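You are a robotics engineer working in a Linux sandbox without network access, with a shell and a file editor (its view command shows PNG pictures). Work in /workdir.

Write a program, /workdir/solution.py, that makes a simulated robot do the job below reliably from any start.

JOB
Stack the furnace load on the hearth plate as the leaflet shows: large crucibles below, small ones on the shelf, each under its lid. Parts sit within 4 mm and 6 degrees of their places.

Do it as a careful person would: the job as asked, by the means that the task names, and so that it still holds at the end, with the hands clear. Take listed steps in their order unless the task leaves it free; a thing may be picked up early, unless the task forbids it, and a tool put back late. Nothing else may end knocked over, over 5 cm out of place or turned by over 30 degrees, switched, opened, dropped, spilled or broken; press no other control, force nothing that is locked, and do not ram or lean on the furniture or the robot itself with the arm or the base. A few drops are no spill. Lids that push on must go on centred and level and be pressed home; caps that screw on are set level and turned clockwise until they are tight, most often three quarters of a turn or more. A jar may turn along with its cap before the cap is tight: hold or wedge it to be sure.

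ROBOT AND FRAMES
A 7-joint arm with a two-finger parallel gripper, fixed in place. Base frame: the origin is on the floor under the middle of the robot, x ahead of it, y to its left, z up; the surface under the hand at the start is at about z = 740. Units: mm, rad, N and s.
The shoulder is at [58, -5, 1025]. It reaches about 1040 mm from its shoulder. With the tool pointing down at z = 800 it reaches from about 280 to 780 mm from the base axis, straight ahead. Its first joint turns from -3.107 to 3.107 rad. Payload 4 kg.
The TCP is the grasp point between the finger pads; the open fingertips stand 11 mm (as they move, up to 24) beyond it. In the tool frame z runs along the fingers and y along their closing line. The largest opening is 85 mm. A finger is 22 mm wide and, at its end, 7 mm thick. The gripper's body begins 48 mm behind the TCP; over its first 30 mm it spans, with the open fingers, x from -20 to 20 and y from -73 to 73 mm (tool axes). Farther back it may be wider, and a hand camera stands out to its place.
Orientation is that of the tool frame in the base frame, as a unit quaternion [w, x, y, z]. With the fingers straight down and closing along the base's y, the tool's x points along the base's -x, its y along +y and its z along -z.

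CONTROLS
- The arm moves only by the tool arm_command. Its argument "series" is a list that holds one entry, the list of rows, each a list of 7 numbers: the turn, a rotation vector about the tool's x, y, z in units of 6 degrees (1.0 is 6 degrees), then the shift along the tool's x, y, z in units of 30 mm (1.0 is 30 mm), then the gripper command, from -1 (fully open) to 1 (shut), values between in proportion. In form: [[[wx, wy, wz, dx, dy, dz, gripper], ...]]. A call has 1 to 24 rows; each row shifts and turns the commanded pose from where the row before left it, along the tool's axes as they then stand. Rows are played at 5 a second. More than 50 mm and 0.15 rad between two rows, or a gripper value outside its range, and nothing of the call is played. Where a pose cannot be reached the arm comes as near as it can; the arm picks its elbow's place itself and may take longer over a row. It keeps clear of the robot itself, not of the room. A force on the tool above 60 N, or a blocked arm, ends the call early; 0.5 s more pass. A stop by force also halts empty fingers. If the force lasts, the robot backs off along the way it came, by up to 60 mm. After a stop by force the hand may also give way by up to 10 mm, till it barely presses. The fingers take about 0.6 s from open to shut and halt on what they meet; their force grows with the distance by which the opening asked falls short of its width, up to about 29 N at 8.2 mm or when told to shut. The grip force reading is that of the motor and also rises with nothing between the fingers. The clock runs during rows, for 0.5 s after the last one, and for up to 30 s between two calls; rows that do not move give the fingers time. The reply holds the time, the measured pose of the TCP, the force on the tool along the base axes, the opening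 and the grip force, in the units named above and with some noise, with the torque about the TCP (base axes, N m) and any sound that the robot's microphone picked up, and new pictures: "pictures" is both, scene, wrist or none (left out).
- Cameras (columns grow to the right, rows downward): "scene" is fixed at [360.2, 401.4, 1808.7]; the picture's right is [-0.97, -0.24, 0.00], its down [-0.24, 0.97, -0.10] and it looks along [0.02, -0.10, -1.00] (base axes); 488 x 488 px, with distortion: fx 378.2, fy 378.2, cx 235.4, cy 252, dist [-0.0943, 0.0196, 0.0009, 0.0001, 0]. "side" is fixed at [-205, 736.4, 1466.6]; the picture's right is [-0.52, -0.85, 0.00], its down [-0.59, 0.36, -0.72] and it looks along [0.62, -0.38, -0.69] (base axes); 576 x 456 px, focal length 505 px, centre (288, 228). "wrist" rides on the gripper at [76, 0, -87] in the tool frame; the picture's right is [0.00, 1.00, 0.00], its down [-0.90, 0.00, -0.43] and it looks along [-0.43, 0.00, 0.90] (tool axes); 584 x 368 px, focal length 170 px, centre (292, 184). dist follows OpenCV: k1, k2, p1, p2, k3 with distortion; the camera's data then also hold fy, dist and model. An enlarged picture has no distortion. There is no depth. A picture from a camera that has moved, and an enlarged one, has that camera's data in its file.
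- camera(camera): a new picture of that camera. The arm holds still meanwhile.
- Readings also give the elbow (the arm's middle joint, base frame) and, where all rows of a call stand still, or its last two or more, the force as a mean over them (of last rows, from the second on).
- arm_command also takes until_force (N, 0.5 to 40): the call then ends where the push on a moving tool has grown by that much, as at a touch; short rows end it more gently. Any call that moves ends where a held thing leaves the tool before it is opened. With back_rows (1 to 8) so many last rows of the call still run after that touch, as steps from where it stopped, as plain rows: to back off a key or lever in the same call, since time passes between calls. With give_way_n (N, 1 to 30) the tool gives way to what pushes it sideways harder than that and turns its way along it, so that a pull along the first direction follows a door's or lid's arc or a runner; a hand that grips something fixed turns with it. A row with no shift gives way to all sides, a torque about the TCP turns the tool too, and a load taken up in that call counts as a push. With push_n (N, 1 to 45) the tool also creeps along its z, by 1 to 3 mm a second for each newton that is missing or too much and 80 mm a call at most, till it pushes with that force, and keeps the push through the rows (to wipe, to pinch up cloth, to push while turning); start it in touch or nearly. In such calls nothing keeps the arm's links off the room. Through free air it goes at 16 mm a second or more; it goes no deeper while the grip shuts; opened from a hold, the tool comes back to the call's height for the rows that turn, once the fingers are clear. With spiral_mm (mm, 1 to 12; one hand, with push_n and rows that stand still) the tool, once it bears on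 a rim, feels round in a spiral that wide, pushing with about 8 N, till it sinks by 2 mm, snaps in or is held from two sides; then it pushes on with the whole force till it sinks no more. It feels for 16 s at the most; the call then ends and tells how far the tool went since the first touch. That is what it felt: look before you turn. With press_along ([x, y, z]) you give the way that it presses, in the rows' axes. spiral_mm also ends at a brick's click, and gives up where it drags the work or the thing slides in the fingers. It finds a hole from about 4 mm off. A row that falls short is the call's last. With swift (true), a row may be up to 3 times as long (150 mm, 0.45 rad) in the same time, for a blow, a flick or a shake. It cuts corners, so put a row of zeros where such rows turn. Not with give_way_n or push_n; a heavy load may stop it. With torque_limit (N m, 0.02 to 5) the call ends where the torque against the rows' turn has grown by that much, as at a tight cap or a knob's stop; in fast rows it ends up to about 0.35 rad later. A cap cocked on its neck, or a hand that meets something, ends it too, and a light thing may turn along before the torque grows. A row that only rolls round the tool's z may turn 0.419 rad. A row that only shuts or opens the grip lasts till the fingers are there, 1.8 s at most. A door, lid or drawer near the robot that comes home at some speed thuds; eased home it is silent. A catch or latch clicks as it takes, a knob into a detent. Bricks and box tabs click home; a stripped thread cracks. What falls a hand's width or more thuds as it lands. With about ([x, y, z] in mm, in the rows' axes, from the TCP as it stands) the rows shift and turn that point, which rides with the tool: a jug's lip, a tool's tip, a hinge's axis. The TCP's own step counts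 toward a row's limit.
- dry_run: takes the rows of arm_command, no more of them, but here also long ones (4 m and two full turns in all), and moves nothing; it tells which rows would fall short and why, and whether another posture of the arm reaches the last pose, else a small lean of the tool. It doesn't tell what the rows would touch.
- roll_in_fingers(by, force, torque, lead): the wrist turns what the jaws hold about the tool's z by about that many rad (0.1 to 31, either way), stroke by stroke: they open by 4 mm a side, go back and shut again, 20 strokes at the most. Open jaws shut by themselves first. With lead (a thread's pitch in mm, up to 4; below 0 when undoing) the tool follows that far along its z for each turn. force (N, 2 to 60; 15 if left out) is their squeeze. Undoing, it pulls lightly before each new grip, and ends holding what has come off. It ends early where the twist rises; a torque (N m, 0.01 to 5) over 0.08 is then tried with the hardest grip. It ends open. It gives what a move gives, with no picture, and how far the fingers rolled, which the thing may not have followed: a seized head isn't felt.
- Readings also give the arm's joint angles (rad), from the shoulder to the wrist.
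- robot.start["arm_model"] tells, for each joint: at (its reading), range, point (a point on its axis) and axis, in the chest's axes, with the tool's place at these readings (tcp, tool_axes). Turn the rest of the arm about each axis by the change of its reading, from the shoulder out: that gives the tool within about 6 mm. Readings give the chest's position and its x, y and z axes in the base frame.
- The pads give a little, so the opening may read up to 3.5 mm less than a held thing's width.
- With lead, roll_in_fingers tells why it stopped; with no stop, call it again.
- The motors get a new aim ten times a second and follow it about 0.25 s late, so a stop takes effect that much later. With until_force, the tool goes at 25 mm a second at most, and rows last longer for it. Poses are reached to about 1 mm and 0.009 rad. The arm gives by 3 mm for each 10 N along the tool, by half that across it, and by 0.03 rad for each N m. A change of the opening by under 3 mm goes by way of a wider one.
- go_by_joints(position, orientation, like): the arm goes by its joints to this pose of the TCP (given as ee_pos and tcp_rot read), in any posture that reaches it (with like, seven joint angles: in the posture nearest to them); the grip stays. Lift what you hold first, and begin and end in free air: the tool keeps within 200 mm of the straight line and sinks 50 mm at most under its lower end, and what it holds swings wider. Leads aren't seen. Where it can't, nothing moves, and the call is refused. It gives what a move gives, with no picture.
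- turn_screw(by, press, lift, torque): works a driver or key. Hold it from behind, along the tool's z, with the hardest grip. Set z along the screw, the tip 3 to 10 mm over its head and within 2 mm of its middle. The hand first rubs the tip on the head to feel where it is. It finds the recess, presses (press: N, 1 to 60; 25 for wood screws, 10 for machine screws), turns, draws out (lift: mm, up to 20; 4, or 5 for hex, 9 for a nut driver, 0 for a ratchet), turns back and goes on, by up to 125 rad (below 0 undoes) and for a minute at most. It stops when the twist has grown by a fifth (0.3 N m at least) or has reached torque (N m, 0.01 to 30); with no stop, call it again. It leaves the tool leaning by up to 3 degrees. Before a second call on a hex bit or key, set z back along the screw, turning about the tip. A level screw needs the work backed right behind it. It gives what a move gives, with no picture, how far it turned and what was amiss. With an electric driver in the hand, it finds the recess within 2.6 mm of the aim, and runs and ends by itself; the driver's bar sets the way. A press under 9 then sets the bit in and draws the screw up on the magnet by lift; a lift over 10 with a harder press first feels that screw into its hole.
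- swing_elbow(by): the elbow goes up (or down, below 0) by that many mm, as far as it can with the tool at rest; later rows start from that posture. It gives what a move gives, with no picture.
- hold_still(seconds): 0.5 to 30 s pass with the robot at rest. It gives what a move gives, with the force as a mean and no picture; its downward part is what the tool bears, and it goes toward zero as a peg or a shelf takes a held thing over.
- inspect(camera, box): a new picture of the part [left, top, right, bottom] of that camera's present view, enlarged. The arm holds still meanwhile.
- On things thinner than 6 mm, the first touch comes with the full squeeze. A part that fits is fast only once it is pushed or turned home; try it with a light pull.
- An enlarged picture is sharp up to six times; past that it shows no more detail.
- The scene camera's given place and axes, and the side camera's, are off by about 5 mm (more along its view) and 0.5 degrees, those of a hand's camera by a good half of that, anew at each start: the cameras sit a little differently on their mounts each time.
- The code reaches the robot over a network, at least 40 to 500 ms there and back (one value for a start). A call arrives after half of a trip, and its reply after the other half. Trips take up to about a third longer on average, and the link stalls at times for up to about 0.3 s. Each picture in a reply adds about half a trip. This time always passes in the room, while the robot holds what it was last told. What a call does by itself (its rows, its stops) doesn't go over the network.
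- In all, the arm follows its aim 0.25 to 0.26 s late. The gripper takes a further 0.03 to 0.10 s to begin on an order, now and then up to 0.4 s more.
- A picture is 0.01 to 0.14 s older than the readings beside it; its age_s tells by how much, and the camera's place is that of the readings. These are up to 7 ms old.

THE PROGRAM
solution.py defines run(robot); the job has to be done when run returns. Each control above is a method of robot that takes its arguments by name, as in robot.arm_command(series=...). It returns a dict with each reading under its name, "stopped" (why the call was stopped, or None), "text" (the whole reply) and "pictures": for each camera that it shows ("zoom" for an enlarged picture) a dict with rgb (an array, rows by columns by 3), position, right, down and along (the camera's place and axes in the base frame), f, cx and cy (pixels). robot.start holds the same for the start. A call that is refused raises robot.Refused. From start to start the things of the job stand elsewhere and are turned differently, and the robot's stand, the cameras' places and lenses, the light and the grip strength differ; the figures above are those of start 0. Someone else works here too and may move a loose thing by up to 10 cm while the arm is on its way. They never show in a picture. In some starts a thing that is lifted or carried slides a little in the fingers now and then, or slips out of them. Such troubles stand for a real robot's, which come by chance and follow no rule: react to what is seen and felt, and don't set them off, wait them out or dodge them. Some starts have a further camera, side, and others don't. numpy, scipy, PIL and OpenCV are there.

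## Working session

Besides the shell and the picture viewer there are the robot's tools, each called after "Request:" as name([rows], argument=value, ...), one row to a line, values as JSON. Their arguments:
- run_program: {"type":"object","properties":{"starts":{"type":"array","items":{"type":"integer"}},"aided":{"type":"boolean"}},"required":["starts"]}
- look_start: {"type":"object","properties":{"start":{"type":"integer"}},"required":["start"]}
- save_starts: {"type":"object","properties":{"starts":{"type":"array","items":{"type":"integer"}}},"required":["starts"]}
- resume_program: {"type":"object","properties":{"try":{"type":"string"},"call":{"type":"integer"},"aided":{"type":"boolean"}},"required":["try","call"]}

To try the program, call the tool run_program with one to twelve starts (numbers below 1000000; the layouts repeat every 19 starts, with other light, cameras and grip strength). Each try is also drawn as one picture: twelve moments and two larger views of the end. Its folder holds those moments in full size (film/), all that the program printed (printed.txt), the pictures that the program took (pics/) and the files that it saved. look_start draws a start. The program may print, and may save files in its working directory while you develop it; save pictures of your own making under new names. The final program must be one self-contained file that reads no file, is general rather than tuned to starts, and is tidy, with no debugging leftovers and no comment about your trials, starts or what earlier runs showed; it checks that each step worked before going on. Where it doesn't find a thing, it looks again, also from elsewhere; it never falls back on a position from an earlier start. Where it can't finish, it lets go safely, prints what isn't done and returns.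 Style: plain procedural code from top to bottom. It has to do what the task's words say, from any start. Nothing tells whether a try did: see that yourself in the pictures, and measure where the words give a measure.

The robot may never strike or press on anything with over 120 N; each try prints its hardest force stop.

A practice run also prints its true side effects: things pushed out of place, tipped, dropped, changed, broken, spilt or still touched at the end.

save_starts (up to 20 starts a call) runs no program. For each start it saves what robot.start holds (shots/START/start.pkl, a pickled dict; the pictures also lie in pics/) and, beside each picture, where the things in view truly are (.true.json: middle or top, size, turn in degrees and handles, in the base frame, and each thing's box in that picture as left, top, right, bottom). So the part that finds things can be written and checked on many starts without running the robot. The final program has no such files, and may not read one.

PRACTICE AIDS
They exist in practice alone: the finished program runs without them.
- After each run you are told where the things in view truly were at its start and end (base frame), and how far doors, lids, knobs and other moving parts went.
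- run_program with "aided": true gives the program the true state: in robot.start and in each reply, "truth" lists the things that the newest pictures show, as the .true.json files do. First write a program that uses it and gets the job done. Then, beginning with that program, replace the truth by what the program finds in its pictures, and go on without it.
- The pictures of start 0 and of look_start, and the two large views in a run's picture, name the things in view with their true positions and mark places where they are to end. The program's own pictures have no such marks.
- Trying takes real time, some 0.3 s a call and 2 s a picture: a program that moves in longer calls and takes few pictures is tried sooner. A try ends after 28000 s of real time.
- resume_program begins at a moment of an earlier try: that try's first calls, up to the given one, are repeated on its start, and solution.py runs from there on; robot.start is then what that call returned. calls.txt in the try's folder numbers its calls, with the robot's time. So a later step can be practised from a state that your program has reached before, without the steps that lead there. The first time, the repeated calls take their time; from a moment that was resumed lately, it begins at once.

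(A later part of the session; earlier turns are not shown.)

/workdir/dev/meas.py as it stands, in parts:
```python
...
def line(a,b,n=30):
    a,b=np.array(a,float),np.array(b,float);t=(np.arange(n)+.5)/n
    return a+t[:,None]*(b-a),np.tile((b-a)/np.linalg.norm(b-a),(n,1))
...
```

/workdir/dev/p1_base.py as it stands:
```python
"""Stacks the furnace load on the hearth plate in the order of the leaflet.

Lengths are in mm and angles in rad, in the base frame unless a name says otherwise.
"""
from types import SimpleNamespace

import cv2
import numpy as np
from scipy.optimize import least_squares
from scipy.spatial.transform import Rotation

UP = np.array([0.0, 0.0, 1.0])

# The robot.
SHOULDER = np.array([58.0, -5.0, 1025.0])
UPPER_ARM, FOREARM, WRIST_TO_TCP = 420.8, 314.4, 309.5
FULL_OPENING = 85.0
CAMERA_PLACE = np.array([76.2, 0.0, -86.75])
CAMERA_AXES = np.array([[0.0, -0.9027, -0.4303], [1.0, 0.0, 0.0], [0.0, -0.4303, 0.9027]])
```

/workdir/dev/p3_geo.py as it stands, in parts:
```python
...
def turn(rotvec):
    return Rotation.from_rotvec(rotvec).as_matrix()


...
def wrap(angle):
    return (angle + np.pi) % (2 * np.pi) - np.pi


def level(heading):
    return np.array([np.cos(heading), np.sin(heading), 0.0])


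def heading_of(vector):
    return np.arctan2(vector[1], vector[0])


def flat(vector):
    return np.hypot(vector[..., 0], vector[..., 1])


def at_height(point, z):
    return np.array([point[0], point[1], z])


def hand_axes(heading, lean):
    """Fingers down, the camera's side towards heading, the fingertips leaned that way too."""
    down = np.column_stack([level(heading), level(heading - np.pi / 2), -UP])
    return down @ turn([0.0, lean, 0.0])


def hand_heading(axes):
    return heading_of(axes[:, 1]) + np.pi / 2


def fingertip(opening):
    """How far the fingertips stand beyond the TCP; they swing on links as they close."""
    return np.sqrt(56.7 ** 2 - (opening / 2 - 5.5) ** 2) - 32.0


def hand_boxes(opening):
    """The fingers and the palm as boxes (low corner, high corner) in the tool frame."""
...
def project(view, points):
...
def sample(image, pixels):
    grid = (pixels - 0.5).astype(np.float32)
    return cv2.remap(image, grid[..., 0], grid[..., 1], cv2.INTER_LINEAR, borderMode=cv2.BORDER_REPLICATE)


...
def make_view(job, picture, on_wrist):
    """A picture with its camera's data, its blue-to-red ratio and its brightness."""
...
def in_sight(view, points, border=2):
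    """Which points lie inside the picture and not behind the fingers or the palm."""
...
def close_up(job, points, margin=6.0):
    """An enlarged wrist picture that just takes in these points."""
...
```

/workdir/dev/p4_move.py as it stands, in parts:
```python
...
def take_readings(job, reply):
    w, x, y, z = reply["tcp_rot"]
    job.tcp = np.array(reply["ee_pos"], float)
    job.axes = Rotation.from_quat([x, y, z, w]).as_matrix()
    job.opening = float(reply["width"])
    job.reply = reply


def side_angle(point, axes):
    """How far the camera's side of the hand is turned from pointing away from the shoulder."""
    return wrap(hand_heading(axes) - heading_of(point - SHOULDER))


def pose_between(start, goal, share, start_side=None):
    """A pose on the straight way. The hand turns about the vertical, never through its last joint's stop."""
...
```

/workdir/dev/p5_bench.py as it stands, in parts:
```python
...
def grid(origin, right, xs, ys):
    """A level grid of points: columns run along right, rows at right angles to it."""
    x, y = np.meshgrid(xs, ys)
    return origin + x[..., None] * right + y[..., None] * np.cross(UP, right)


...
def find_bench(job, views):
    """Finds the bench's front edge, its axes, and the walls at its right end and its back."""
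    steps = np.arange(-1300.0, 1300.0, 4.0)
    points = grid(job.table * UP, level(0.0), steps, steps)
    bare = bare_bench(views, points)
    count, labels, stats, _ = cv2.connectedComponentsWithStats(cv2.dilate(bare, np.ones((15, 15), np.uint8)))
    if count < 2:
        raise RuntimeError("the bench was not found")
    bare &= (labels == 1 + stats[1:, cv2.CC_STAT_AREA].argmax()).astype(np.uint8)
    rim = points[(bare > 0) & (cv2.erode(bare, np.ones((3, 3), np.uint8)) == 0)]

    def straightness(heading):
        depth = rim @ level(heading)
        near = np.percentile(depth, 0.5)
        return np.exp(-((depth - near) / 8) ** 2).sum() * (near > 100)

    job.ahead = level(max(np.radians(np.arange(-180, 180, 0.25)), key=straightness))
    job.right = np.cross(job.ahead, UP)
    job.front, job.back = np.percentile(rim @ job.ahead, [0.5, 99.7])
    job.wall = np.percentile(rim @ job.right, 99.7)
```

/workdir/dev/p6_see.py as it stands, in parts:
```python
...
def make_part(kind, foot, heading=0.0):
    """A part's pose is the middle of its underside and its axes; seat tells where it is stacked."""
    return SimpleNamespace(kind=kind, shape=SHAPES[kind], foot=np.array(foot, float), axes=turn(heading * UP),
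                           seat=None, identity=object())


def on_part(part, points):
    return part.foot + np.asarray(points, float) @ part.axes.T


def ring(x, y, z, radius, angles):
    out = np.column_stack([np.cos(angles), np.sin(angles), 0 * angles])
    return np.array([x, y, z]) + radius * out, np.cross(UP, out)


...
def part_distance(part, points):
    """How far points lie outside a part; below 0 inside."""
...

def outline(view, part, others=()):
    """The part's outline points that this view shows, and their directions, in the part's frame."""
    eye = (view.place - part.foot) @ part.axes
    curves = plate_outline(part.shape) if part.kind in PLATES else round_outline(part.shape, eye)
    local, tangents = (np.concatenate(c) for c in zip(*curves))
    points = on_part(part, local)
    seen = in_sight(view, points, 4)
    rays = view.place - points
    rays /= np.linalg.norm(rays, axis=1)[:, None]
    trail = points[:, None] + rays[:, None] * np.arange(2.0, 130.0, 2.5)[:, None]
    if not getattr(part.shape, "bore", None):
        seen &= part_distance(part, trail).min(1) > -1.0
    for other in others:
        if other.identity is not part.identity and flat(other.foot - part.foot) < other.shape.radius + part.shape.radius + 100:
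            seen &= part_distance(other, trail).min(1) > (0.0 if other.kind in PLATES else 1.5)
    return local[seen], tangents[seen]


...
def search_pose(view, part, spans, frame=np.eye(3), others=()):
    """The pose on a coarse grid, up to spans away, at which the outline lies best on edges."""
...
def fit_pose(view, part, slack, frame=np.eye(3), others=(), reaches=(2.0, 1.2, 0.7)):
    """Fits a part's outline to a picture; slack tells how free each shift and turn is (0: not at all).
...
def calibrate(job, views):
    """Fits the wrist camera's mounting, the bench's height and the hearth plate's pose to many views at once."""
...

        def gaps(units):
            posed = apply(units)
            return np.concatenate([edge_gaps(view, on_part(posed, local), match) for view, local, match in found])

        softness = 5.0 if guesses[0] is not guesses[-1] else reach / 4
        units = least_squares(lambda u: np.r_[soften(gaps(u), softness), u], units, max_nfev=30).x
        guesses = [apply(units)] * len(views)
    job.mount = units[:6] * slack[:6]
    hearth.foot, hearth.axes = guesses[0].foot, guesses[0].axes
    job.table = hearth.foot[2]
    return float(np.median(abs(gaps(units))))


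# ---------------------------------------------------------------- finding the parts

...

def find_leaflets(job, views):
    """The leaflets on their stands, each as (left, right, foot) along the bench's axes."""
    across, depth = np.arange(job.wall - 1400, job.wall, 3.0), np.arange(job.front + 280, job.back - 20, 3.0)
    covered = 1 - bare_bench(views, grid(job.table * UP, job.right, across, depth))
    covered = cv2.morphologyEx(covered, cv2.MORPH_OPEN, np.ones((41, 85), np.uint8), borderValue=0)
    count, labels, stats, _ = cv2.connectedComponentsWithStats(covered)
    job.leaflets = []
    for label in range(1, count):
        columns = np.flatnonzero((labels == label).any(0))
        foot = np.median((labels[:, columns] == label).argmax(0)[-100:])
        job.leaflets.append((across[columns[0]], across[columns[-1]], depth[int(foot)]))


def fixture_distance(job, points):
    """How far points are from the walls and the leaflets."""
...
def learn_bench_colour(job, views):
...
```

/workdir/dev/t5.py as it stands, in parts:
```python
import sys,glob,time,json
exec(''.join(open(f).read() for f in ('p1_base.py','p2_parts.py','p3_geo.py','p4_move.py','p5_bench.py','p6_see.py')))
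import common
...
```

```bash
cd /workdir/dev; python3 - <<'EOF'
s=open('p6_see.py').read()
# split: fitting stays in p6, finding goes to p7
i=s.index('# ---------------------------------------------------------------- finding the parts')
open('p6_see.py','w').write(s[:i])
open('p7_old.py','w').write(s[i:])
s=open('p6_see.py').read()
s=s.replace("""    job.mount = units[:6] * slack[:6]
    hearth.foot, hearth.axes = guesses[0].foot, guesses[0].axes
    job.table = hearth.foot[2]
    return float(np.median(abs(gaps(units))))
""","""    if np.median(abs(gaps(units))) > 0.4:
        return False
    job.mount = units[:6] * slack[:6]
    hearth.foot, hearth.axes = guesses[0].foot, guesses[0].axes
    job.table = hearth.foot[2]
    log("calibrated", job.mount, hearth.foot, np.median(abs(gaps(units))))  # DEV
    return True
""")
s=s.replace('''def outline(view, part, others=()):''','''def hulls(part):
    """The corners of the convex pieces that make up a part."""
    shape = part.shape
    if part.kind in PLATES:
        return [on_part(part, [(a * x, b * y, z) for x in (-1, 1) for y in (-1, 1) for z in (0, top)])
                for (a, b), top in ((shape.half, shape.top), (HANDLE_HALF, shape.height))]
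    angles = np.radians(np.arange(0, 360, 20.0))
    return [on_part(part, np.concatenate([ring(0, 0, z, r, angles)[0] for r, z in piece])) for piece in shape.pieces]


def silhouette(view, parts, grow=0):
    """The pixels that these parts cover, widened or narrowed by some pixels."""
    mask = np.zeros(view.light.shape, np.uint8)
    for corners in (corners for part in parts for corners in hulls(part)):
        if ((corners - view.place) @ view.axes[:, 2]).min() > 10:
            cv2.fillConvexPoly(mask, cv2.convexHull(np.round(project(view, corners) - 0.5).astype(np.int32)), 1)
    disc = cv2.getStructuringElement(cv2.MORPH_ELLIPSE, (2 * abs(grow) + 1,) * 2)
    return cv2.dilate(mask, disc) if grow > 0 else cv2.erode(mask, disc)


def outline(view, part, others=()):''')
open('p6_see.py','w').write(s)

s=open('p2_parts.py').read()
s='''
# Round parts are made of pieces, each a convex outline of (radius, height) corners from the foot up.
# bore: the edge of a crucible's mouth. width: what the fingers span. grip: the height of the
# fingertips. pinch: the height at which the part's axis meets the fingers' middle line.
KNOB = [(6.3, 9.0), (6.8, 19.0), (5.8, 20.0)]
SHAPES = {
    "large crucible": SimpleNamespace(
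        pieces=[[(17.0, 0.0), (18.0, 1.2), (19.15, 39.2), (18.5, 40.0)]], bore=(16.2, 39.4), tan=False,
        radius=19.15, height=40.0, width=38.0, grip=15.0, pinch=34.0, count=4),
    "large lid": SimpleNamespace(
        pieces=[[(20.2, 5.0), (20.2, 7.3), (19.4, 8.0), (7.0, 9.0)], KNOB], bore=None, tan=False,
        radius=20.2, height=20.0, width=13.4, grip=10.8, pinch=24.0, count=4),
    "prop": SimpleNamespace(
        pieces=[[(10.0, 0.0), (11.0, 1.0), (11.0, 73.2), (10.2, 74.0)], [(5.0, 74.0), (5.0, 82.3), (3.3, 84.0)]],
        bore=None, tan=True, radius=11.0, height=84.0, width=22.0, grip=46.0, pinch=62.0, count=3),
    "small crucible": SimpleNamespace(
        pieces=[[(11.6, 0.0), (12.6, 1.2), (13.75, 35.2), (13.1, 36.0)]], bore=(11.0, 35.4), tan=False,
        radius=13.75, height=36.0, width=27.0, grip=13.0, pinch=31.0, count=4),
    "small lid": SimpleNamespace(
        pieces=[[(14.9, 5.0), (14.9, 7.3), (14.1, 8.0), (7.0, 9.0)], KNOB], bore=None, tan=False,
        radius=14.9, height=20.0, width=13.4, grip=10.8, pinch=24.0, count=4),
    "hearth plate": SimpleNamespace(
        half=(100.0, 64.0), top=20.0, well=19.1, hole=12.1, bore=None, tan=False,
        radius=119.0, height=20.0, count=1),
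    "shelf": SimpleNamespace(
        half=(95.0, 57.0), top=12.0, well=13.9, hole=6.3, bore=None, tan=True,
        radius=111.0, height=28.0, width=12.0, grip=14.0, pinch=22.0, count=1),
}
PLATES = ("hearth plate", "shelf")
WELLS = [(-32.0, 32.0), (32.0, 32.0), (-32.0, -32.0), (32.0, -32.0)]
POSTS = [(-80.0, 42.0), (80.0, 0.0), (-80.0, -42.0)]
HANDLE_HALF = (20.0, 6.0)
LEAFLET_SLOPE, LEAFLET_HEIGHT = np.radians(58.0), 260.0

# The leaflet's steps: the part, what it goes on, the places there, the height of the seated part's
# foot above that of its support, and how deep it sinks in.
STEPS = [
    ("large crucible", "hearth plate", WELLS, 15.0, 5.0),
    ("large lid", "large crucible", [(0.0, 0.0)], 35.0, 5.0),
    ("prop", "hearth plate", POSTS, 12.0, 8.0),
    ("shelf", "hearth plate", [(0.0, 0.0)], 86.0, 10.0),
    ("small crucible", "shelf", WELLS, 8.0, 4.0),
    ("small lid", "small crucible", [(0.0, 0.0)], 31.0, 5.0),
]


class Trouble(Exception):
    """Something that keeps the job from going on."""


'''
open('p2_parts.py','w').write(s)
s=open('p6_see.py').read()
s=s.replace('if not getattr(part.shape, "bore", None):','if not part.shape.bore:')
open('p6_see.py','w').write(s)
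s=open('p5_bench.py').read()
s=s.replace('raise RuntimeError(','raise Trouble(')
o=open('p7_old.py').read()
i=o.index('def find_leaflets')
s+=o[i:]
open('p5_bench.py','w').write(s)
EOF
cat > p7_find.py <<'EOF'
# ---------------------------------------------------------------- finding the parts

def ramp(values, low, high):
    return np.clip((values - low) / (high - low), 0, 1)


def top_view(job, view, middle, half, z):
    """The picture spread on a level plane in 1 mm cells, with its colours told against the bench's."""
    points = grid(at_height(middle, z), job.right, np.arange(-half[0], half[0], 1.0), np.arange(-half[1], half[1], 1.0))
    pixels = project(view, points)
    blue, light = sample(view.blue, pixels) - job.bench_blue, sample(view.light, pixels) / job.bench_light
    coarse = in_sight(view, points[::4, ::4]).astype(np.uint8)
    seen = cv2.resize(cv2.erode(coarse, np.ones((3, 3), np.uint8)), blue.shape[::-1], interpolation=cv2.INTER_NEAREST)
    tan = ramp(-blue, 0.48, 0.58) * ramp(blue, -1.15, -1.0) * ramp(light, 0.5, 0.7)
    pale = ramp(-blue, 0.13, 0.22) * ramp(blue, -0.62, -0.52)
    return SimpleNamespace(points=points, seen=seen.astype(np.float32), light=light, tan=tan, pale=pale,
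                           white=pale * ramp(light, 0.7, 1.0), bench=ramp(blue, -0.22, -0.13))


def round_scores(job, view, top, kind):
    """For the cells where it is worth trying, how much the picture looks like that part standing there."""
    shape = SHAPES[kind]
    origin = top.points[0, 0]
    to_cells = np.column_stack([job.right, job.ahead, UP])
    eye = (view.place - origin) @ to_cells
    (r0, z0), (r1, z1) = shape.pieces[0][1], max(shape.pieces[0])
    rows, columns = np.mgrid[0:top.seen.shape[0]:2, 0:top.seen.shape[1]:2]
    feet = np.column_stack([columns.ravel(), rows.ravel()]).astype(float)
    material = top.tan if shape.tan else top.white
    spokes = np.column_stack([np.cos(np.arange(24) * np.pi / 12), np.sin(np.arange(24) * np.pi / 12)])

    def read(image, feet, z, offsets):
        return sample(image, 0.5 + eye[:2] + (feet[:, None] + offsets - eye[:2]) * eye[2] / (eye[2] - np.reshape(z, (-1, 1))))

    hopeful = [read(material * top.seen, batch, z1, (r1 - 1.5) * spokes[::4]).mean(1) > 0.6
               for batch in np.array_split(feet, len(feet) // 30000 + 1)]
    feet = feet[np.concatenate(hopeful)][:30000]
    if not len(feet):
        return feet, np.zeros(0)
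    s0, s1 = eye[2] / (eye[2] - z0), eye[2] / (eye[2] - z1)
    away = feet - eye[:2]
    upper = (away @ spokes.T * (s1 - s0) + r1 * s1 - r0 * s0 > 0)[..., None]
    edge = eye[:2] + np.where(upper, (away[:, None] + r1 * spokes) * s1, (away[:, None] + r0 * spokes) * s0)
    inner, outer = (edge + 0.5 + d * spokes for d in (-1.8, 2.2))
    differs = np.maximum(1 - sample(material, outer), ramp(sample(top.light, inner) / sample(top.light, outer), 1.3, 1.7))
    seen = sample(top.seen, outer) * (outer > 0).all(-1) * (outer < top.seen.shape[::-1]).all(-1)
    scores = (sample(material, inner) * differs * seen).sum(1) / np.maximum(seen.sum(1), 19)
    scores *= ramp(sample(top.bench, edge + 5 * spokes).mean(1), 0.1, 0.25)
    rim = np.median(read(top.light, feet, z1, (r1 - 1.5) * spokes), axis=1)
    if shape.bore:
        mouth = read(top.light, feet, z1, 0.6 * shape.bore[0] * spokes)
        scores *= ramp(rim / np.percentile(mouth, 70, axis=1), 1.1, 1.25) * ramp(rim, 1.1, 1.4)
    elif shape.tan:
        shaft = read(material, feet, np.linspace(5, z1, 12), np.zeros((12, 2)))
        scores *= ramp(shaft.mean(1), 0.6, 0.9)
    else:
        face = np.concatenate([share * r1 * spokes[::2] for share in (0.1, 0.3, 0.5, 0.7)])
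        scores *= ramp(np.percentile(read(top.light, feet, z1, face), 5, axis=1) / rim, 0.45, 0.6) * ramp(rim, 1.1, 1.4)
        scores *= ramp(read(material, feet, z1, face).mean(1), 0.7, 0.9)
    return origin + feet @ to_cells[:, :2].T, scores


def spot_round_parts(job, view, kinds):
    """The round parts that one view seems to show standing on the bench, as (score, part, view)."""
    top = top_view(job, view, view.middle, (340, 260), job.table)
    spotted = []
    for kind in kinds:
        feet, scores = round_scores(job, view, top, kind)
        while len(scores) and scores.max() > 0.35:
            best = scores.argmax()
            near = flat(feet - feet[best]) < 2.9
            foot = np.average(feet[near], axis=0, weights=scores[near] ** 8)
            if fixture_distance(job, foot + 10 * UP) > 5:
                part, support = fit_pose(view, make_part(kind, foot), (2, 2, 0, 0, 0, 0), reaches=(3.0, 1.5))
                log("spot", kind, foot, scores[best], support, level=2)  # DEV
                if support > 0.7:
                    spotted.append((scores[best] * support, part, view))
            scores = np.where(flat(feet - foot) < 20, 0, scores)
    return spotted


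def spot_plate(job, views, kind):
    """Finds a plate lying on the bench by its colour and size, and tells its ends apart by their holes."""
    shape = SHAPES[kind]
    middle = (job.wall - 560) * job.right + (job.front + 230) * job.ahead
    tops = [top_view(job, view, middle, (560, 260), job.table + shape.top) for view in views]
    fitting = sum(top.seen * (top.tan if shape.tan else top.pale * ramp(-top.light, -1.6, -1.3)) for top in tops)
    likeness = (fitting / np.maximum(sum(top.seen for top in tops), 1))[::4, ::4].astype(np.float32)
    cells = grid(np.zeros(3), level(0.0), *[np.arange(-132.0, 133.0, 4.0)] * 2)
    best = (0.0, None, None)
    for angle in np.radians(np.arange(0, 180, 2.0)):
        beyond = (abs(cells @ turn(angle * UP))[..., :2] - shape.half).max(-1)
        inside, band = beyond < 0, (beyond > 2) & (beyond < 12)
        scores = cv2.filter2D(likeness, -1, inside / inside.sum() - band / band.sum(), borderType=cv2.BORDER_CONSTANT)
        if scores.max() > best[0]:
            best = (scores.max(), angle, tops[0].points[::4, ::4].reshape(-1, 3)[scores.argmax()])
    if best[0] < 0.45:
        return None
    fits = []
    for heading in heading_of(job.right) + best[1] + np.array([0, np.pi]):
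        plate = make_part(kind, at_height(best[2], job.table), heading)
        view = max(views, key=lambda v: len(outline(v, plate)[0]))
        plate = search_pose(view, plate, (8, 8, 0, 0, 0, 0.04))
        fits.append(fit_pose(view, plate, (5, 5, 5, 0, 0, 0.05), reaches=(3, 2, 1.2)))
    plate, support = max(fits, key=lambda fit: fit[1])
    log("plate", kind, plate.foot, best[0], [f[1] for f in fits])  # DEV
    plate.foot[2] = job.table
    return plate if support > 0.6 else None


def parts_of(job, kind):
    return [part for part in job.parts if part.kind == kind]


def lacking(job):
    return [kind for kind, shape in SHAPES.items() if len(parts_of(job, kind)) < shape.count]


def forget(job, part):
    job.parts = [other for other in job.parts if other is not part]


def has_gone(job, view, part):
    """Whether the view shows bare bench where the part should be."""
    covered = silhouette(view, [part], -3) > 0
    return covered.sum() > 150 and (view.blue[covered] > job.bench_blue - 0.12).mean() > 0.15


def update_parts(job, views):
    """Drops the loose parts that have left their places and adds those that are lacking and in view."""
    for part in job.parts:
        if part.seat is None and part is not job.hearth and any(has_gone(job, view, part) for view in views):
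            log("gone", part.kind, part.foot)  # DEV
            forget(job, part)
    if "shelf" in lacking(job):
        job.parts += filter(None, [spot_plate(job, views, "shelf")])
    kinds = [kind for kind in lacking(job) if kind not in PLATES]
    spotted = [item for view in views for item in spot_round_parts(job, view, kinds)] if kinds else []
    for score, part, view in sorted(spotted, key=lambda item: -item[0]):
        own = silhouette(view, [part]) > 0
        room = min(part_distance(other, part.foot + 7 * UP) for other in job.parts)
        if (part.kind in lacking(job) and room > part.shape.radius - 4 and silhouette(view, job.parts)[own].mean() < 0.5
                and not any(has_gone(job, other, part) for other in views)):
            log("found", part.kind, part.foot, score)  # DEV
            job.parts.append(part)
    update_clutter(job, views)


def update_clutter(job, views):
    """Maps what else lies on the bench: all that is neither bare bench nor a known part."""
    strange, bare = np.zeros((2, *job.clutter.shape), bool)
    for view in views:
        pixels, seen = project(view, job.cells), in_sight(view, job.cells)
        known = sample(silhouette(view, job.parts, 5), pixels) > 0
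        blue = sample(view.blue, pixels) > job.bench_blue - 0.18
        strange |= seen & ~blue & ~known & ~job.was_bare
        bare |= seen & blue
    job.was_bare |= bare
    job.clutter = (job.clutter | strange) & ~bare
    solid = (job.clutter & (fixture_distance(job, job.cells) > 12)).astype(np.uint8)
    job.clutter_gaps = []
    for breadth, height in ((3, 26.0), (33, 120.0)):
        things = cv2.morphologyEx(solid, cv2.MORPH_OPEN, np.ones((breadth, breadth), np.uint8), borderValue=0)
        job.clutter_gaps.append((height, CELL * cv2.distanceTransform(1 - things, cv2.DIST_L2, 5)))


EOF
cat > p8_plan.py <<'EOF'
# ---------------------------------------------------------------- planning

def reach_margin(tcp, axes):
    """About how far a pose lies inside what the arm reaches with ease; below 0 it lies outside."""
    arm = tcp - WRIST_TO_TCP * axes[:, 2] - SHOULDER
    span, out = np.linalg.norm(arm), level(heading_of(arm))
    droop = np.arccos(np.clip((span ** 2 + FOREARM ** 2 - UPPER_ARM ** 2) / (2 * span * FOREARM), -1, 1))
    pitch = np.arctan2(arm[2], flat(arm)) - droop
    along = (np.cos(pitch) * out + np.sin(pitch) * UP) @ axes[:, 2]
    under = (np.sin(pitch) * out - np.cos(pitch) * UP) @ axes[:, 2]
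    return min(718 - span, span - 300, 200 * (under - 0.3), 200 * (along + 0.4),
               200 * (2.3 - abs(side_angle(tcp, axes))))


def box_points(low, high, pitch):
    steps = [np.linspace(a, b, int(np.ceil((b - a) / pitch)) + 1) for a, b in zip(low, high)]
    points = np.stack(np.meshgrid(*steps), -1).reshape(-1, 3)
    return points[((points == low) | (points == high)).any(1)]


def hand_points(opening):
    """Points on the fingers, the hand, its camera and the wrist, in the tool frame."""
    boxes = [(low, high, 4.5 if high[2] > -20 else 9.0) for low, high in hand_boxes(opening)]
    boxes += [(np.array(low, float), np.array(high, float), pitch) for low, high, pitch in HAND_BODY]
    return np.concatenate([box_points(*box) for box in boxes])


def room_distance(job, points, skip=None):
    """How far each point is from the bench, the fixtures and the parts; 30 mm at the most."""
    distance = np.minimum(np.minimum(points[..., 2] - job.table, fixture_distance(job, points)), 30.0)
    for part in job.parts:
        if part is not skip:
            near = points[..., 2] < part.foot[2] + part.shape.height + 30
            near[near] = flat(points[near] - part.foot) < part.shape.radius + 30
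            distance[near] = np.minimum(distance[near], part_distance(part, points[near]))
    return distance


def clutter_distance(job, points):
    cell = ((points - job.cells[0, 0]) @ np.column_stack([job.ahead, job.right]) / CELL).round().astype(int)
    rows, columns = np.moveaxis(np.clip(cell, 0, np.array(job.clutter.shape) - 1), -1, 0)
    return np.min([np.hypot(gaps[rows, columns], np.maximum(points[..., 2] - job.table - height, 0))
                   for height, gaps in job.clutter_gaps], 0)


def cruising_pose(job, pose, cloud):
    """The pose raised until all of cloud (tool frame) is above whatever may stand around there."""
    tcp, axes = pose
    tops = [part.foot[2] + part.shape.height for part in job.parts
            if part is not job.load and flat(part.foot - tcp) < part.shape.radius + 90]
    lowest = max(tops + [job.table + SHAPES["prop"].height]) + 16
    return at_height(tcp, max(tcp[2], lowest - (cloud @ axes[2]).min())), axes


def way_is_clear(job, poses, cloud):
    for start, goal in zip(poses, poses[1:]):
        swing = abs(side_angle(*goal) - side_angle(*start))
        for share in np.linspace(0, 1, 2 + int(np.linalg.norm(goal[0] - start[0]) / 20 + swing * 5))[1:]:
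            tcp, axes = pose_between(start, goal, share)
            points = tcp + cloud @ axes.T
            if reach_margin(tcp, axes) < min(-6, reach_margin(*start)):
                return False
            if min(room_distance(job, points, job.load).min(), clutter_distance(job, points).min()) < job.berth:
                return False
    return True


def moving_points(job):
    """Points on the hand and its load, in the tool frame."""
    clouds = [hand_points(job.opening)]
    if job.load:
        corners = (np.concatenate(hulls(job.load)) - job.tcp) @ job.axes
        clouds.append(box_points(corners.min(0), corners.max(0), 9.0) if job.load.kind in PLATES else corners)
    return np.concatenate(clouds)


def travel(job, pose):
    """Goes up, over and round all obstacles to the cruising height above a pose."""
    cloud = moving_points(job)
    start, goal = cruising_pose(job, (job.tcp, job.axes), cloud), cruising_pose(job, pose, cloud)
    detours = [[(tcp + rise * UP - pull * job.ahead, axes)]
               for tcp, axes in (start, pose_between(start, goal, 0.5), goal)
               for pull in (0, 70, 140, 240, -80) for rise in (0, 35, 80, 170)]
    detours.sort(key=lambda via: np.linalg.norm(via[0][0] - start[0]) + np.linalg.norm(via[0][0] - goal[0]))
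    detours = [[]] + detours
    for job.berth in (12.0, 5.0, 1.5):
        via = next((via for via in detours if way_is_clear(job, [start, *via, goal], cloud)), None)
        if via is not None:
            log("travel", goal[0], "via", [v[0] for v in via], job.berth, level=2)  # DEV
            return all(move(job, *stop) for stop in [start, *via, goal]
                       if np.linalg.norm(stop[0] - job.tcp) > 3 or stop is goal)
    raise Trouble("there is no clear way for the hand")


def grasp_pose(shape, foot, heading, lean, width):
    axes = hand_axes(heading, lean)
    tips = shape.grip + 11 * abs(np.sin(lean))
    return foot + shape.pinch * UP + axes[:, 2] * ((shape.pinch - tips) / np.cos(lean) - fingertip(width)), axes


def pose_merit(job, pose, cloud, part, foot):
    """How good a pose is for gripping or leaving a part at foot; minus infinity if it won't do."""
    tcp, axes = pose
    load_bottom = ((foot - tcp) @ axes)[None]
    margin = min(reach_margin(*pose), reach_margin(*cruising_pose(job, pose, load_bottom)))
    if margin < 0:
        return -np.inf
    points = tcp + cloud @ axes.T
    clearance = room_distance(job, points, part).min()
    if clearance < 1.0:
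        return -np.inf
    eye = tcp + axes @ CAMERA_PLACE + 25 * UP
    sight = room_distance(job, foot + np.linspace(0.2, 0.8, 12)[:, None] * (eye - foot), part).min()
    return (min(clearance, clutter_distance(job, points).min() + 1, 9) + 0.1 * min(sight, 15)
            + 0.04 * min(margin, 40) - 0.7 * abs(side_angle(tcp, axes)))


def plan_transfer(job, part, seat):
    """The best way to hold a part so that it can be both picked up and set on its seat."""
    shape, goal = part.shape, seat_foot(seat)
    if part.kind == "shelf":
        own, there = heading_of(part.axes[:, 0]), heading_of(job.hearth.axes[:, 0])
        holds = [(2 * HANDLE_HALF[1 - k % 2], [own + k * np.pi / 2], [there + k * np.pi / 2], 2.0 * (k % 2))
                 for k in range(4)]
    else:
        headings = np.radians(np.arange(0, 360, 15.0))
        holds = [(shape.width, headings, headings, 0.0)]
    best = SimpleNamespace(merit=-np.inf)
    for width, pick_headings, place_headings, cost in holds:
        wide, narrow = hand_points(width + APPROACH_GAP), hand_points(width + RELEASE_GAP)
        for lean in (0.0, 0.12, 0.24, -0.15, 0.36, -0.3, 0.48, 0.6):
            handicap = cost + (14 if lean < 0 else 9) * abs(lean)
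            if best.merit > 2 * 12 - handicap:
                continue
            (pick_merit, pick), (place_merit, place) = (
                max((pose_merit(job, grasp_pose(shape, foot, h, lean, width), cloud, part, foot), h) for h in headings)
                for foot, cloud, headings in ((part.foot, wide, pick_headings), (goal, narrow, place_headings)))
            if pick_merit + place_merit - handicap > best.merit:
                best = SimpleNamespace(merit=pick_merit + place_merit - handicap, part=part, seat=seat, width=width,
                                       lean=lean, pick=pick, place=place)
                best.dev = (pick_merit, place_merit)  # DEV
    return best


def look_at(job, target, distance=340.0, turned=0.0, slant=0.17):
    """Takes the camera to where it sees the target from above, or as nearly so as the arm can."""
    cloud = moving_points(job)
    options = [(abs(lean - slant) + 0.4 * abs(extra) + abs(far - distance) / 300, lean, extra, far)
               for lean in np.arange(-0.3, 0.9, 0.08) for extra in np.arange(-1.2, 1.3, 0.3)
               for far in (distance, distance - 40, distance + 50)]
    for _, lean, extra, far in sorted(options):
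        axes = hand_axes(heading_of(job.ahead) + turned + extra, lean)
        tcp = target - axes @ (far * np.array([-0.174, 0.0, 0.985]) + CAMERA_PLACE)
        pose = cruising_pose(job, (tcp, axes), cloud)
        if reach_margin(*pose) > 10 and room_distance(job, pose[0] + cloud @ axes.T, job.load).min() > 25:
            return travel(job, pose)
    return False


def picture_of_bench(job, middle, half):
    across, along = half[0] * job.axes[:, 1], half[1] * level(hand_heading(job.axes))
    view = close_up(job, np.array([middle + across, middle - across, middle + along, middle - along]))
    view.middle = middle
    return view


def scan_bench(job, offset=0.0):
    """Pictures of the bench within the arm's reach, tile by tile."""
    columns = np.linspace(-380, job.wall - 150, int(np.ceil((job.wall + 230) / 230)) + 1) - offset
    tiles = [(u, 140 + offset) for u in columns] + [(u, 380 - offset) for u in columns[::-1]]
    views = []
    for u, v in tiles:
        middle = u * job.right + (job.front + v) * job.ahead + job.table * UP
        if look_at(job, middle):
            views.append(picture_of_bench(job, middle, (270, 170)))
    return views


def survey(job):
    """Finds the bench, the plates and the loose parts, and calibrates the wrist camera on the hearth plate."""
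    first = [make_view(job, picture, name == "wrist") for name, picture in job.robot.start["pictures"].items()]
    job.wrist_view = next(view for view in first if view.on_wrist)
    find_bench(job, first)
    find_leaflets(job, first)
    job.cells = grid(job.table * UP, job.right, np.arange(-800, job.wall, CELL), np.arange(job.front + 8, job.back, CELL))
    job.clutter, job.was_bare = np.zeros((2, *job.cells.shape[:2]), bool)
    update_clutter(job, [])
    for offset in (0.0, 70.0):
        views = scan_bench(job, offset)
        learn_bench_colour(job, views)
        find_leaflets(job, first + views)
        job.hearth = spot_plate(job, views, "hearth plate")
        if job.hearth is None:
            continue
        job.parts = [job.hearth]
        close = [close_up(job, hulls(job.hearth)[0])
                 for turned, slant in ((-1.3, 0.0), (0.0, 0.5), (1.3, 0.0), (0.0, -0.1))
                 if look_at(job, job.hearth.foot + 20 * UP, 230.0, turned, slant)]
        update_parts(job, views)
        if calibrate(job, views + close):
            job.parts = [job.hearth]
            job.clutter[:] = job.was_bare[:] = False
            update_parts(job, views)
            return
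    raise Trouble("the hearth plate was not found")


EOF
python3 - <<'EOF'
s=open('/workdir/dev/p1_base.py').read()
s+='''HAND_BODY = [((-46, -46, -140), (46, 46, -66), 12.0), ((-66, -32, -134), (0, 32, -81), 12.0),
             ((40, -26, -124), (106, 26, -74), 10.0), ((0, -51, -180), (84, 51, -136), 16.0),
             ((-55, -55, -360), (55, 55, -140), 28.0)]
APPROACH_GAP, RELEASE_GAP = 14.0, 9.0
CELL = 3.0
'''
open('/workdir/dev/p1_base.py','w').write(s)
EOF
cat > p0_dev.py <<'EOF'
import time as _time  # DEV
_T0 = _time.time()  # DEV
_JOB = [None]  # DEV
def log(*items, level=1):  # DEV
    np.set_printoptions(precision=2, suppress=True, linewidth=200)  # DEV
    t = getattr(_JOB[0], "reply", {}).get("t", 0) if _JOB[0] else 0  # DEV
    text = " ".join(f"{i:.2f}" if isinstance(i, (float, np.floating)) else str(i) for i in items)  # DEV
    with open(globals().get("_LOG", "log.txt"), "a") as f:  # DEV
        f.write(f"{'  ' * (level - 1)}[{t:.0f}s c{getattr(_JOB[0], 'calls', 0)} p{getattr(_JOB[0], 'pics', 0)}] {text}\n")  # DEV
EOF
cat > p9_survey.py <<'EOF'
def seat_foot(seat):
    return on_part(seat.support, seat.offset)


def run(robot):
    job = SimpleNamespace(robot=robot, grip=-1.0, mount=np.zeros(6), table=740.0, parts=[], hearth=None, load=None)
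    _JOB[0] = job
    take_readings(job, robot.start)
    survey(job)
    print("lacking", lacking(job))
    import pickle
    pickle.dump({k: v for k, v in vars(job).items() if k not in ("robot", "reply")}, open("job.pkl", "wb"))
EOF
cat > build.sh <<'EOF'
#!/bin/bash
cd /workdir/dev
cat p1_base.py p0_dev.py p2_parts.py p3_geo.py p4_move.py p5_bench.py p6_see.py p7_find.py p8_plan.py ${1:-p9_work.py} > ../solution.py
python3 -m py_compile ../solution.py && wc -l ../solution.py
EOF
chmod +x build.sh; ./build.sh p9_survey.py
cat > t6.py <<'EOF'
# dry run of the survey's motions with a fake robot
import sys,time
_LOG='/tmp/log.txt'
exec(open('../solution.py').read())
import common
for s in range(19):
    st=common.start(s)
    job=SimpleNamespace(mount=np.zeros(6),table=740.0,parts=[],hearth=None,load=None,grip=-1)
    take_readings(job,st)
    first=[make_view(job,p,k=='wrist') for k,p in st['pictures'].items()]
    find_bench(job,first);find_leaflets(job,first)
    job.cells = grid(job.table * UP, job.right, np.arange(-800, job.wall, CELL), np.arange(job.front + 8, job.back, CELL))
    job.clutter, job.was_bare = np.zeros((2, *job.cells.shape[:2]), bool)
    update_clutter(job, [])
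    L=[]
    def move(job,p,a): job.tcp,job.axes=p,a; return True
    def picture_of_bench(job,m,h): L.append(f"{np.arcsin(job.axes[2,0]):.2f}/{wrap(hand_heading(job.axes)-heading_of(job.ahead)):.1f}")
    t=time.time();scan_bench(job)
    print(s,(np.array(job.leaflets)-[job.wall,job.wall,job.front]).round().tolist(),' '.join(L),round(time.time()-t,1))
EOF
python3 t6.py
```

```text
961 ../solution.py
0 [[-1400.0, -791.0, 421.0], [-665.0, -230.0, 421.0]] 0.18/0.0 0.18/0.0 0.18/0.0 0.18/0.0 0.18/0.0 0.18/0.0 0.18/0.0 0.42/0.0 0.1
1 [[-1400.0, -803.0, 415.0], [-668.0, -215.0, 415.0]] 0.18/0.0 0.18/0.0 0.18/0.0 0.18/0.0 0.18/0.0 0.34/0.0 0.18/0.0 0.18/0.0 0.18/0.0 0.42/0.0 0.1
2 [[-1400.0, -788.0, 421.0], [-656.0, -218.0, 412.0]] 0.18/0.0 0.18/0.0 0.18/0.0 0.18/0.0 0.18/0.0 0.18/0.0 0.18/0.0 0.34/0.0 0.1
3 [[-1400.0, -788.0, 424.0], [-665.0, -197.0, 424.0]] 0.18/0.0 0.18/0.0 0.18/0.0 0.18/0.0 0.18/0.0 0.18/0.0 0.18/0.0 0.34/0.0 0.1
4 [[-1400.0, -791.0, 424.0], [-662.0, -242.0, 427.0]] 0.18/0.0 0.18/0.0 0.18/0.0 0.18/0.0 0.26/0.0 0.18/0.0 0.26/0.0 0.42/0.0 0.1
5 [[-1400.0, -797.0, 424.0], [-677.0, -212.0, 427.0]] 0.18/0.0 0.18/0.0 0.18/0.0 0.18/0.0 0.18/0.0 0.18/0.0 0.18/0.0 0.18/0.0 0.18/0.0 0.26/0.0 0.1
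6 [[-1400.0, -797.0, 424.0], [-671.0, -215.0, 430.0]] 0.18/0.0 0.18/0.0 0.18/0.0 0.18/0.0 0.26/0.0 0.18/0.0 0.26/0.0 0.50/0.0 0.1
7 [[-1400.0, -785.0, 409.0], [-662.0, -233.0, 421.0]] 0.18/0.0 0.18/0.0 0.18/0.0 0.18/0.0 0.18/0.0 0.26/0.0 0.18/0.0 0.18/0.0 0.18/0.0 0.42/0.0 0.1
8 [[-1400.0, -788.0, 415.0], [-659.0, -239.0, 415.0]] 0.18/0.0 0.18/0.0 0.18/0.0 0.18/0.0 0.18/0.0 0.18/0.0 0.18/0.0 0.18/0.0 0.18/0.0 0.26/0.0 0.1
9 [[-1400.0, -794.0, 412.0], [-665.0, -242.0, 415.0]] 0.18/0.0 0.18/0.0 0.18/0.0 0.18/0.0 0.18/0.0 0.26/0.0 0.18/0.0 0.18/0.0 0.18/0.0 0.34/0.0 0.1
10 [[-1400.0, -788.0, 433.0], [-677.0, -242.0, 433.0]] 0.18/0.0 0.18/0.0 0.18/0.0 0.18/0.0 0.18/0.0 0.18/0.0 0.18/0.0 0.26/0.0 0.1
11 [[-1400.0, -794.0, 415.0], [-662.0, -227.0, 418.0]] 0.18/0.0 0.18/0.0 0.18/0.0 0.18/0.0 0.18/0.0 0.18/0.0 0.18/0.0 0.26/0.0 0.1
12 [[-1400.0, -791.0, 430.0], [-662.0, -218.0, 424.0]] 0.18/0.0 0.18/0.0 0.18/0.0 0.18/0.0 0.18/0.0 0.26/0.0 0.18/0.0 0.18/0.0 0.18/0.0 0.34/0.0 0.1
13 [[-1262.0, -776.0, 421.0], [-659.0, -230.0, 418.0]] 0.18/0.0 0.18/0.0 0.18/0.0 0.18/0.0 0.18/0.0 0.18/0.0 0.18/0.0 0.34/0.0 0.1
14 [[-1400.0, -788.0, 421.0], [-674.0, -251.0, 406.0]] 0.18/0.0 0.18/0.0 0.18/0.0 0.18/0.0 0.18/0.0 0.26/0.0 0.18/0.0 0.18/0.0 0.18/0.0 0.34/0.0 0.1
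15 [[-1274.0, -791.0, 415.0], [-659.0, -239.0, 415.0]] 0.18/0.0 0.18/0.0 0.18/0.0 0.18/0.0 0.18/0.0 0.26/0.0 0.18/0.0 0.18/0.0 0.18/0.0 0.42/0.0 0.1
16 [[-1400.0, -788.0, 412.0], [-665.0, -239.0, 421.0]] 0.18/0.0 0.18/0.0 0.18/0.0 0.18/0.0 0.18/0.0 0.18/0.0 0.18/0.0 0.18/0.0 0.18/0.0 0.26/0.0 0.1
17 [[-1307.0, -794.0, 427.0], [-671.0, -218.0, 427.0]] 0.18/0.0 0.18/0.0 0.18/0.0 0.18/0.0 0.18/0.0 0.18/0.0 0.18/0.0 0.18/0.0 0.1
18 [[-1400.0, -788.0, 406.0], [-665.0, -233.0, 412.0]] 0.18/0.0 0.18/0.0 0.18/0.0 0.18/0.0 0.18/0.0 0.18/0.0 0.18/0.0 0.18/0.0 0.18/0.0 0.26/0.0 0.1<string>:740: RuntimeWarning: overflow encountered in multiply
```

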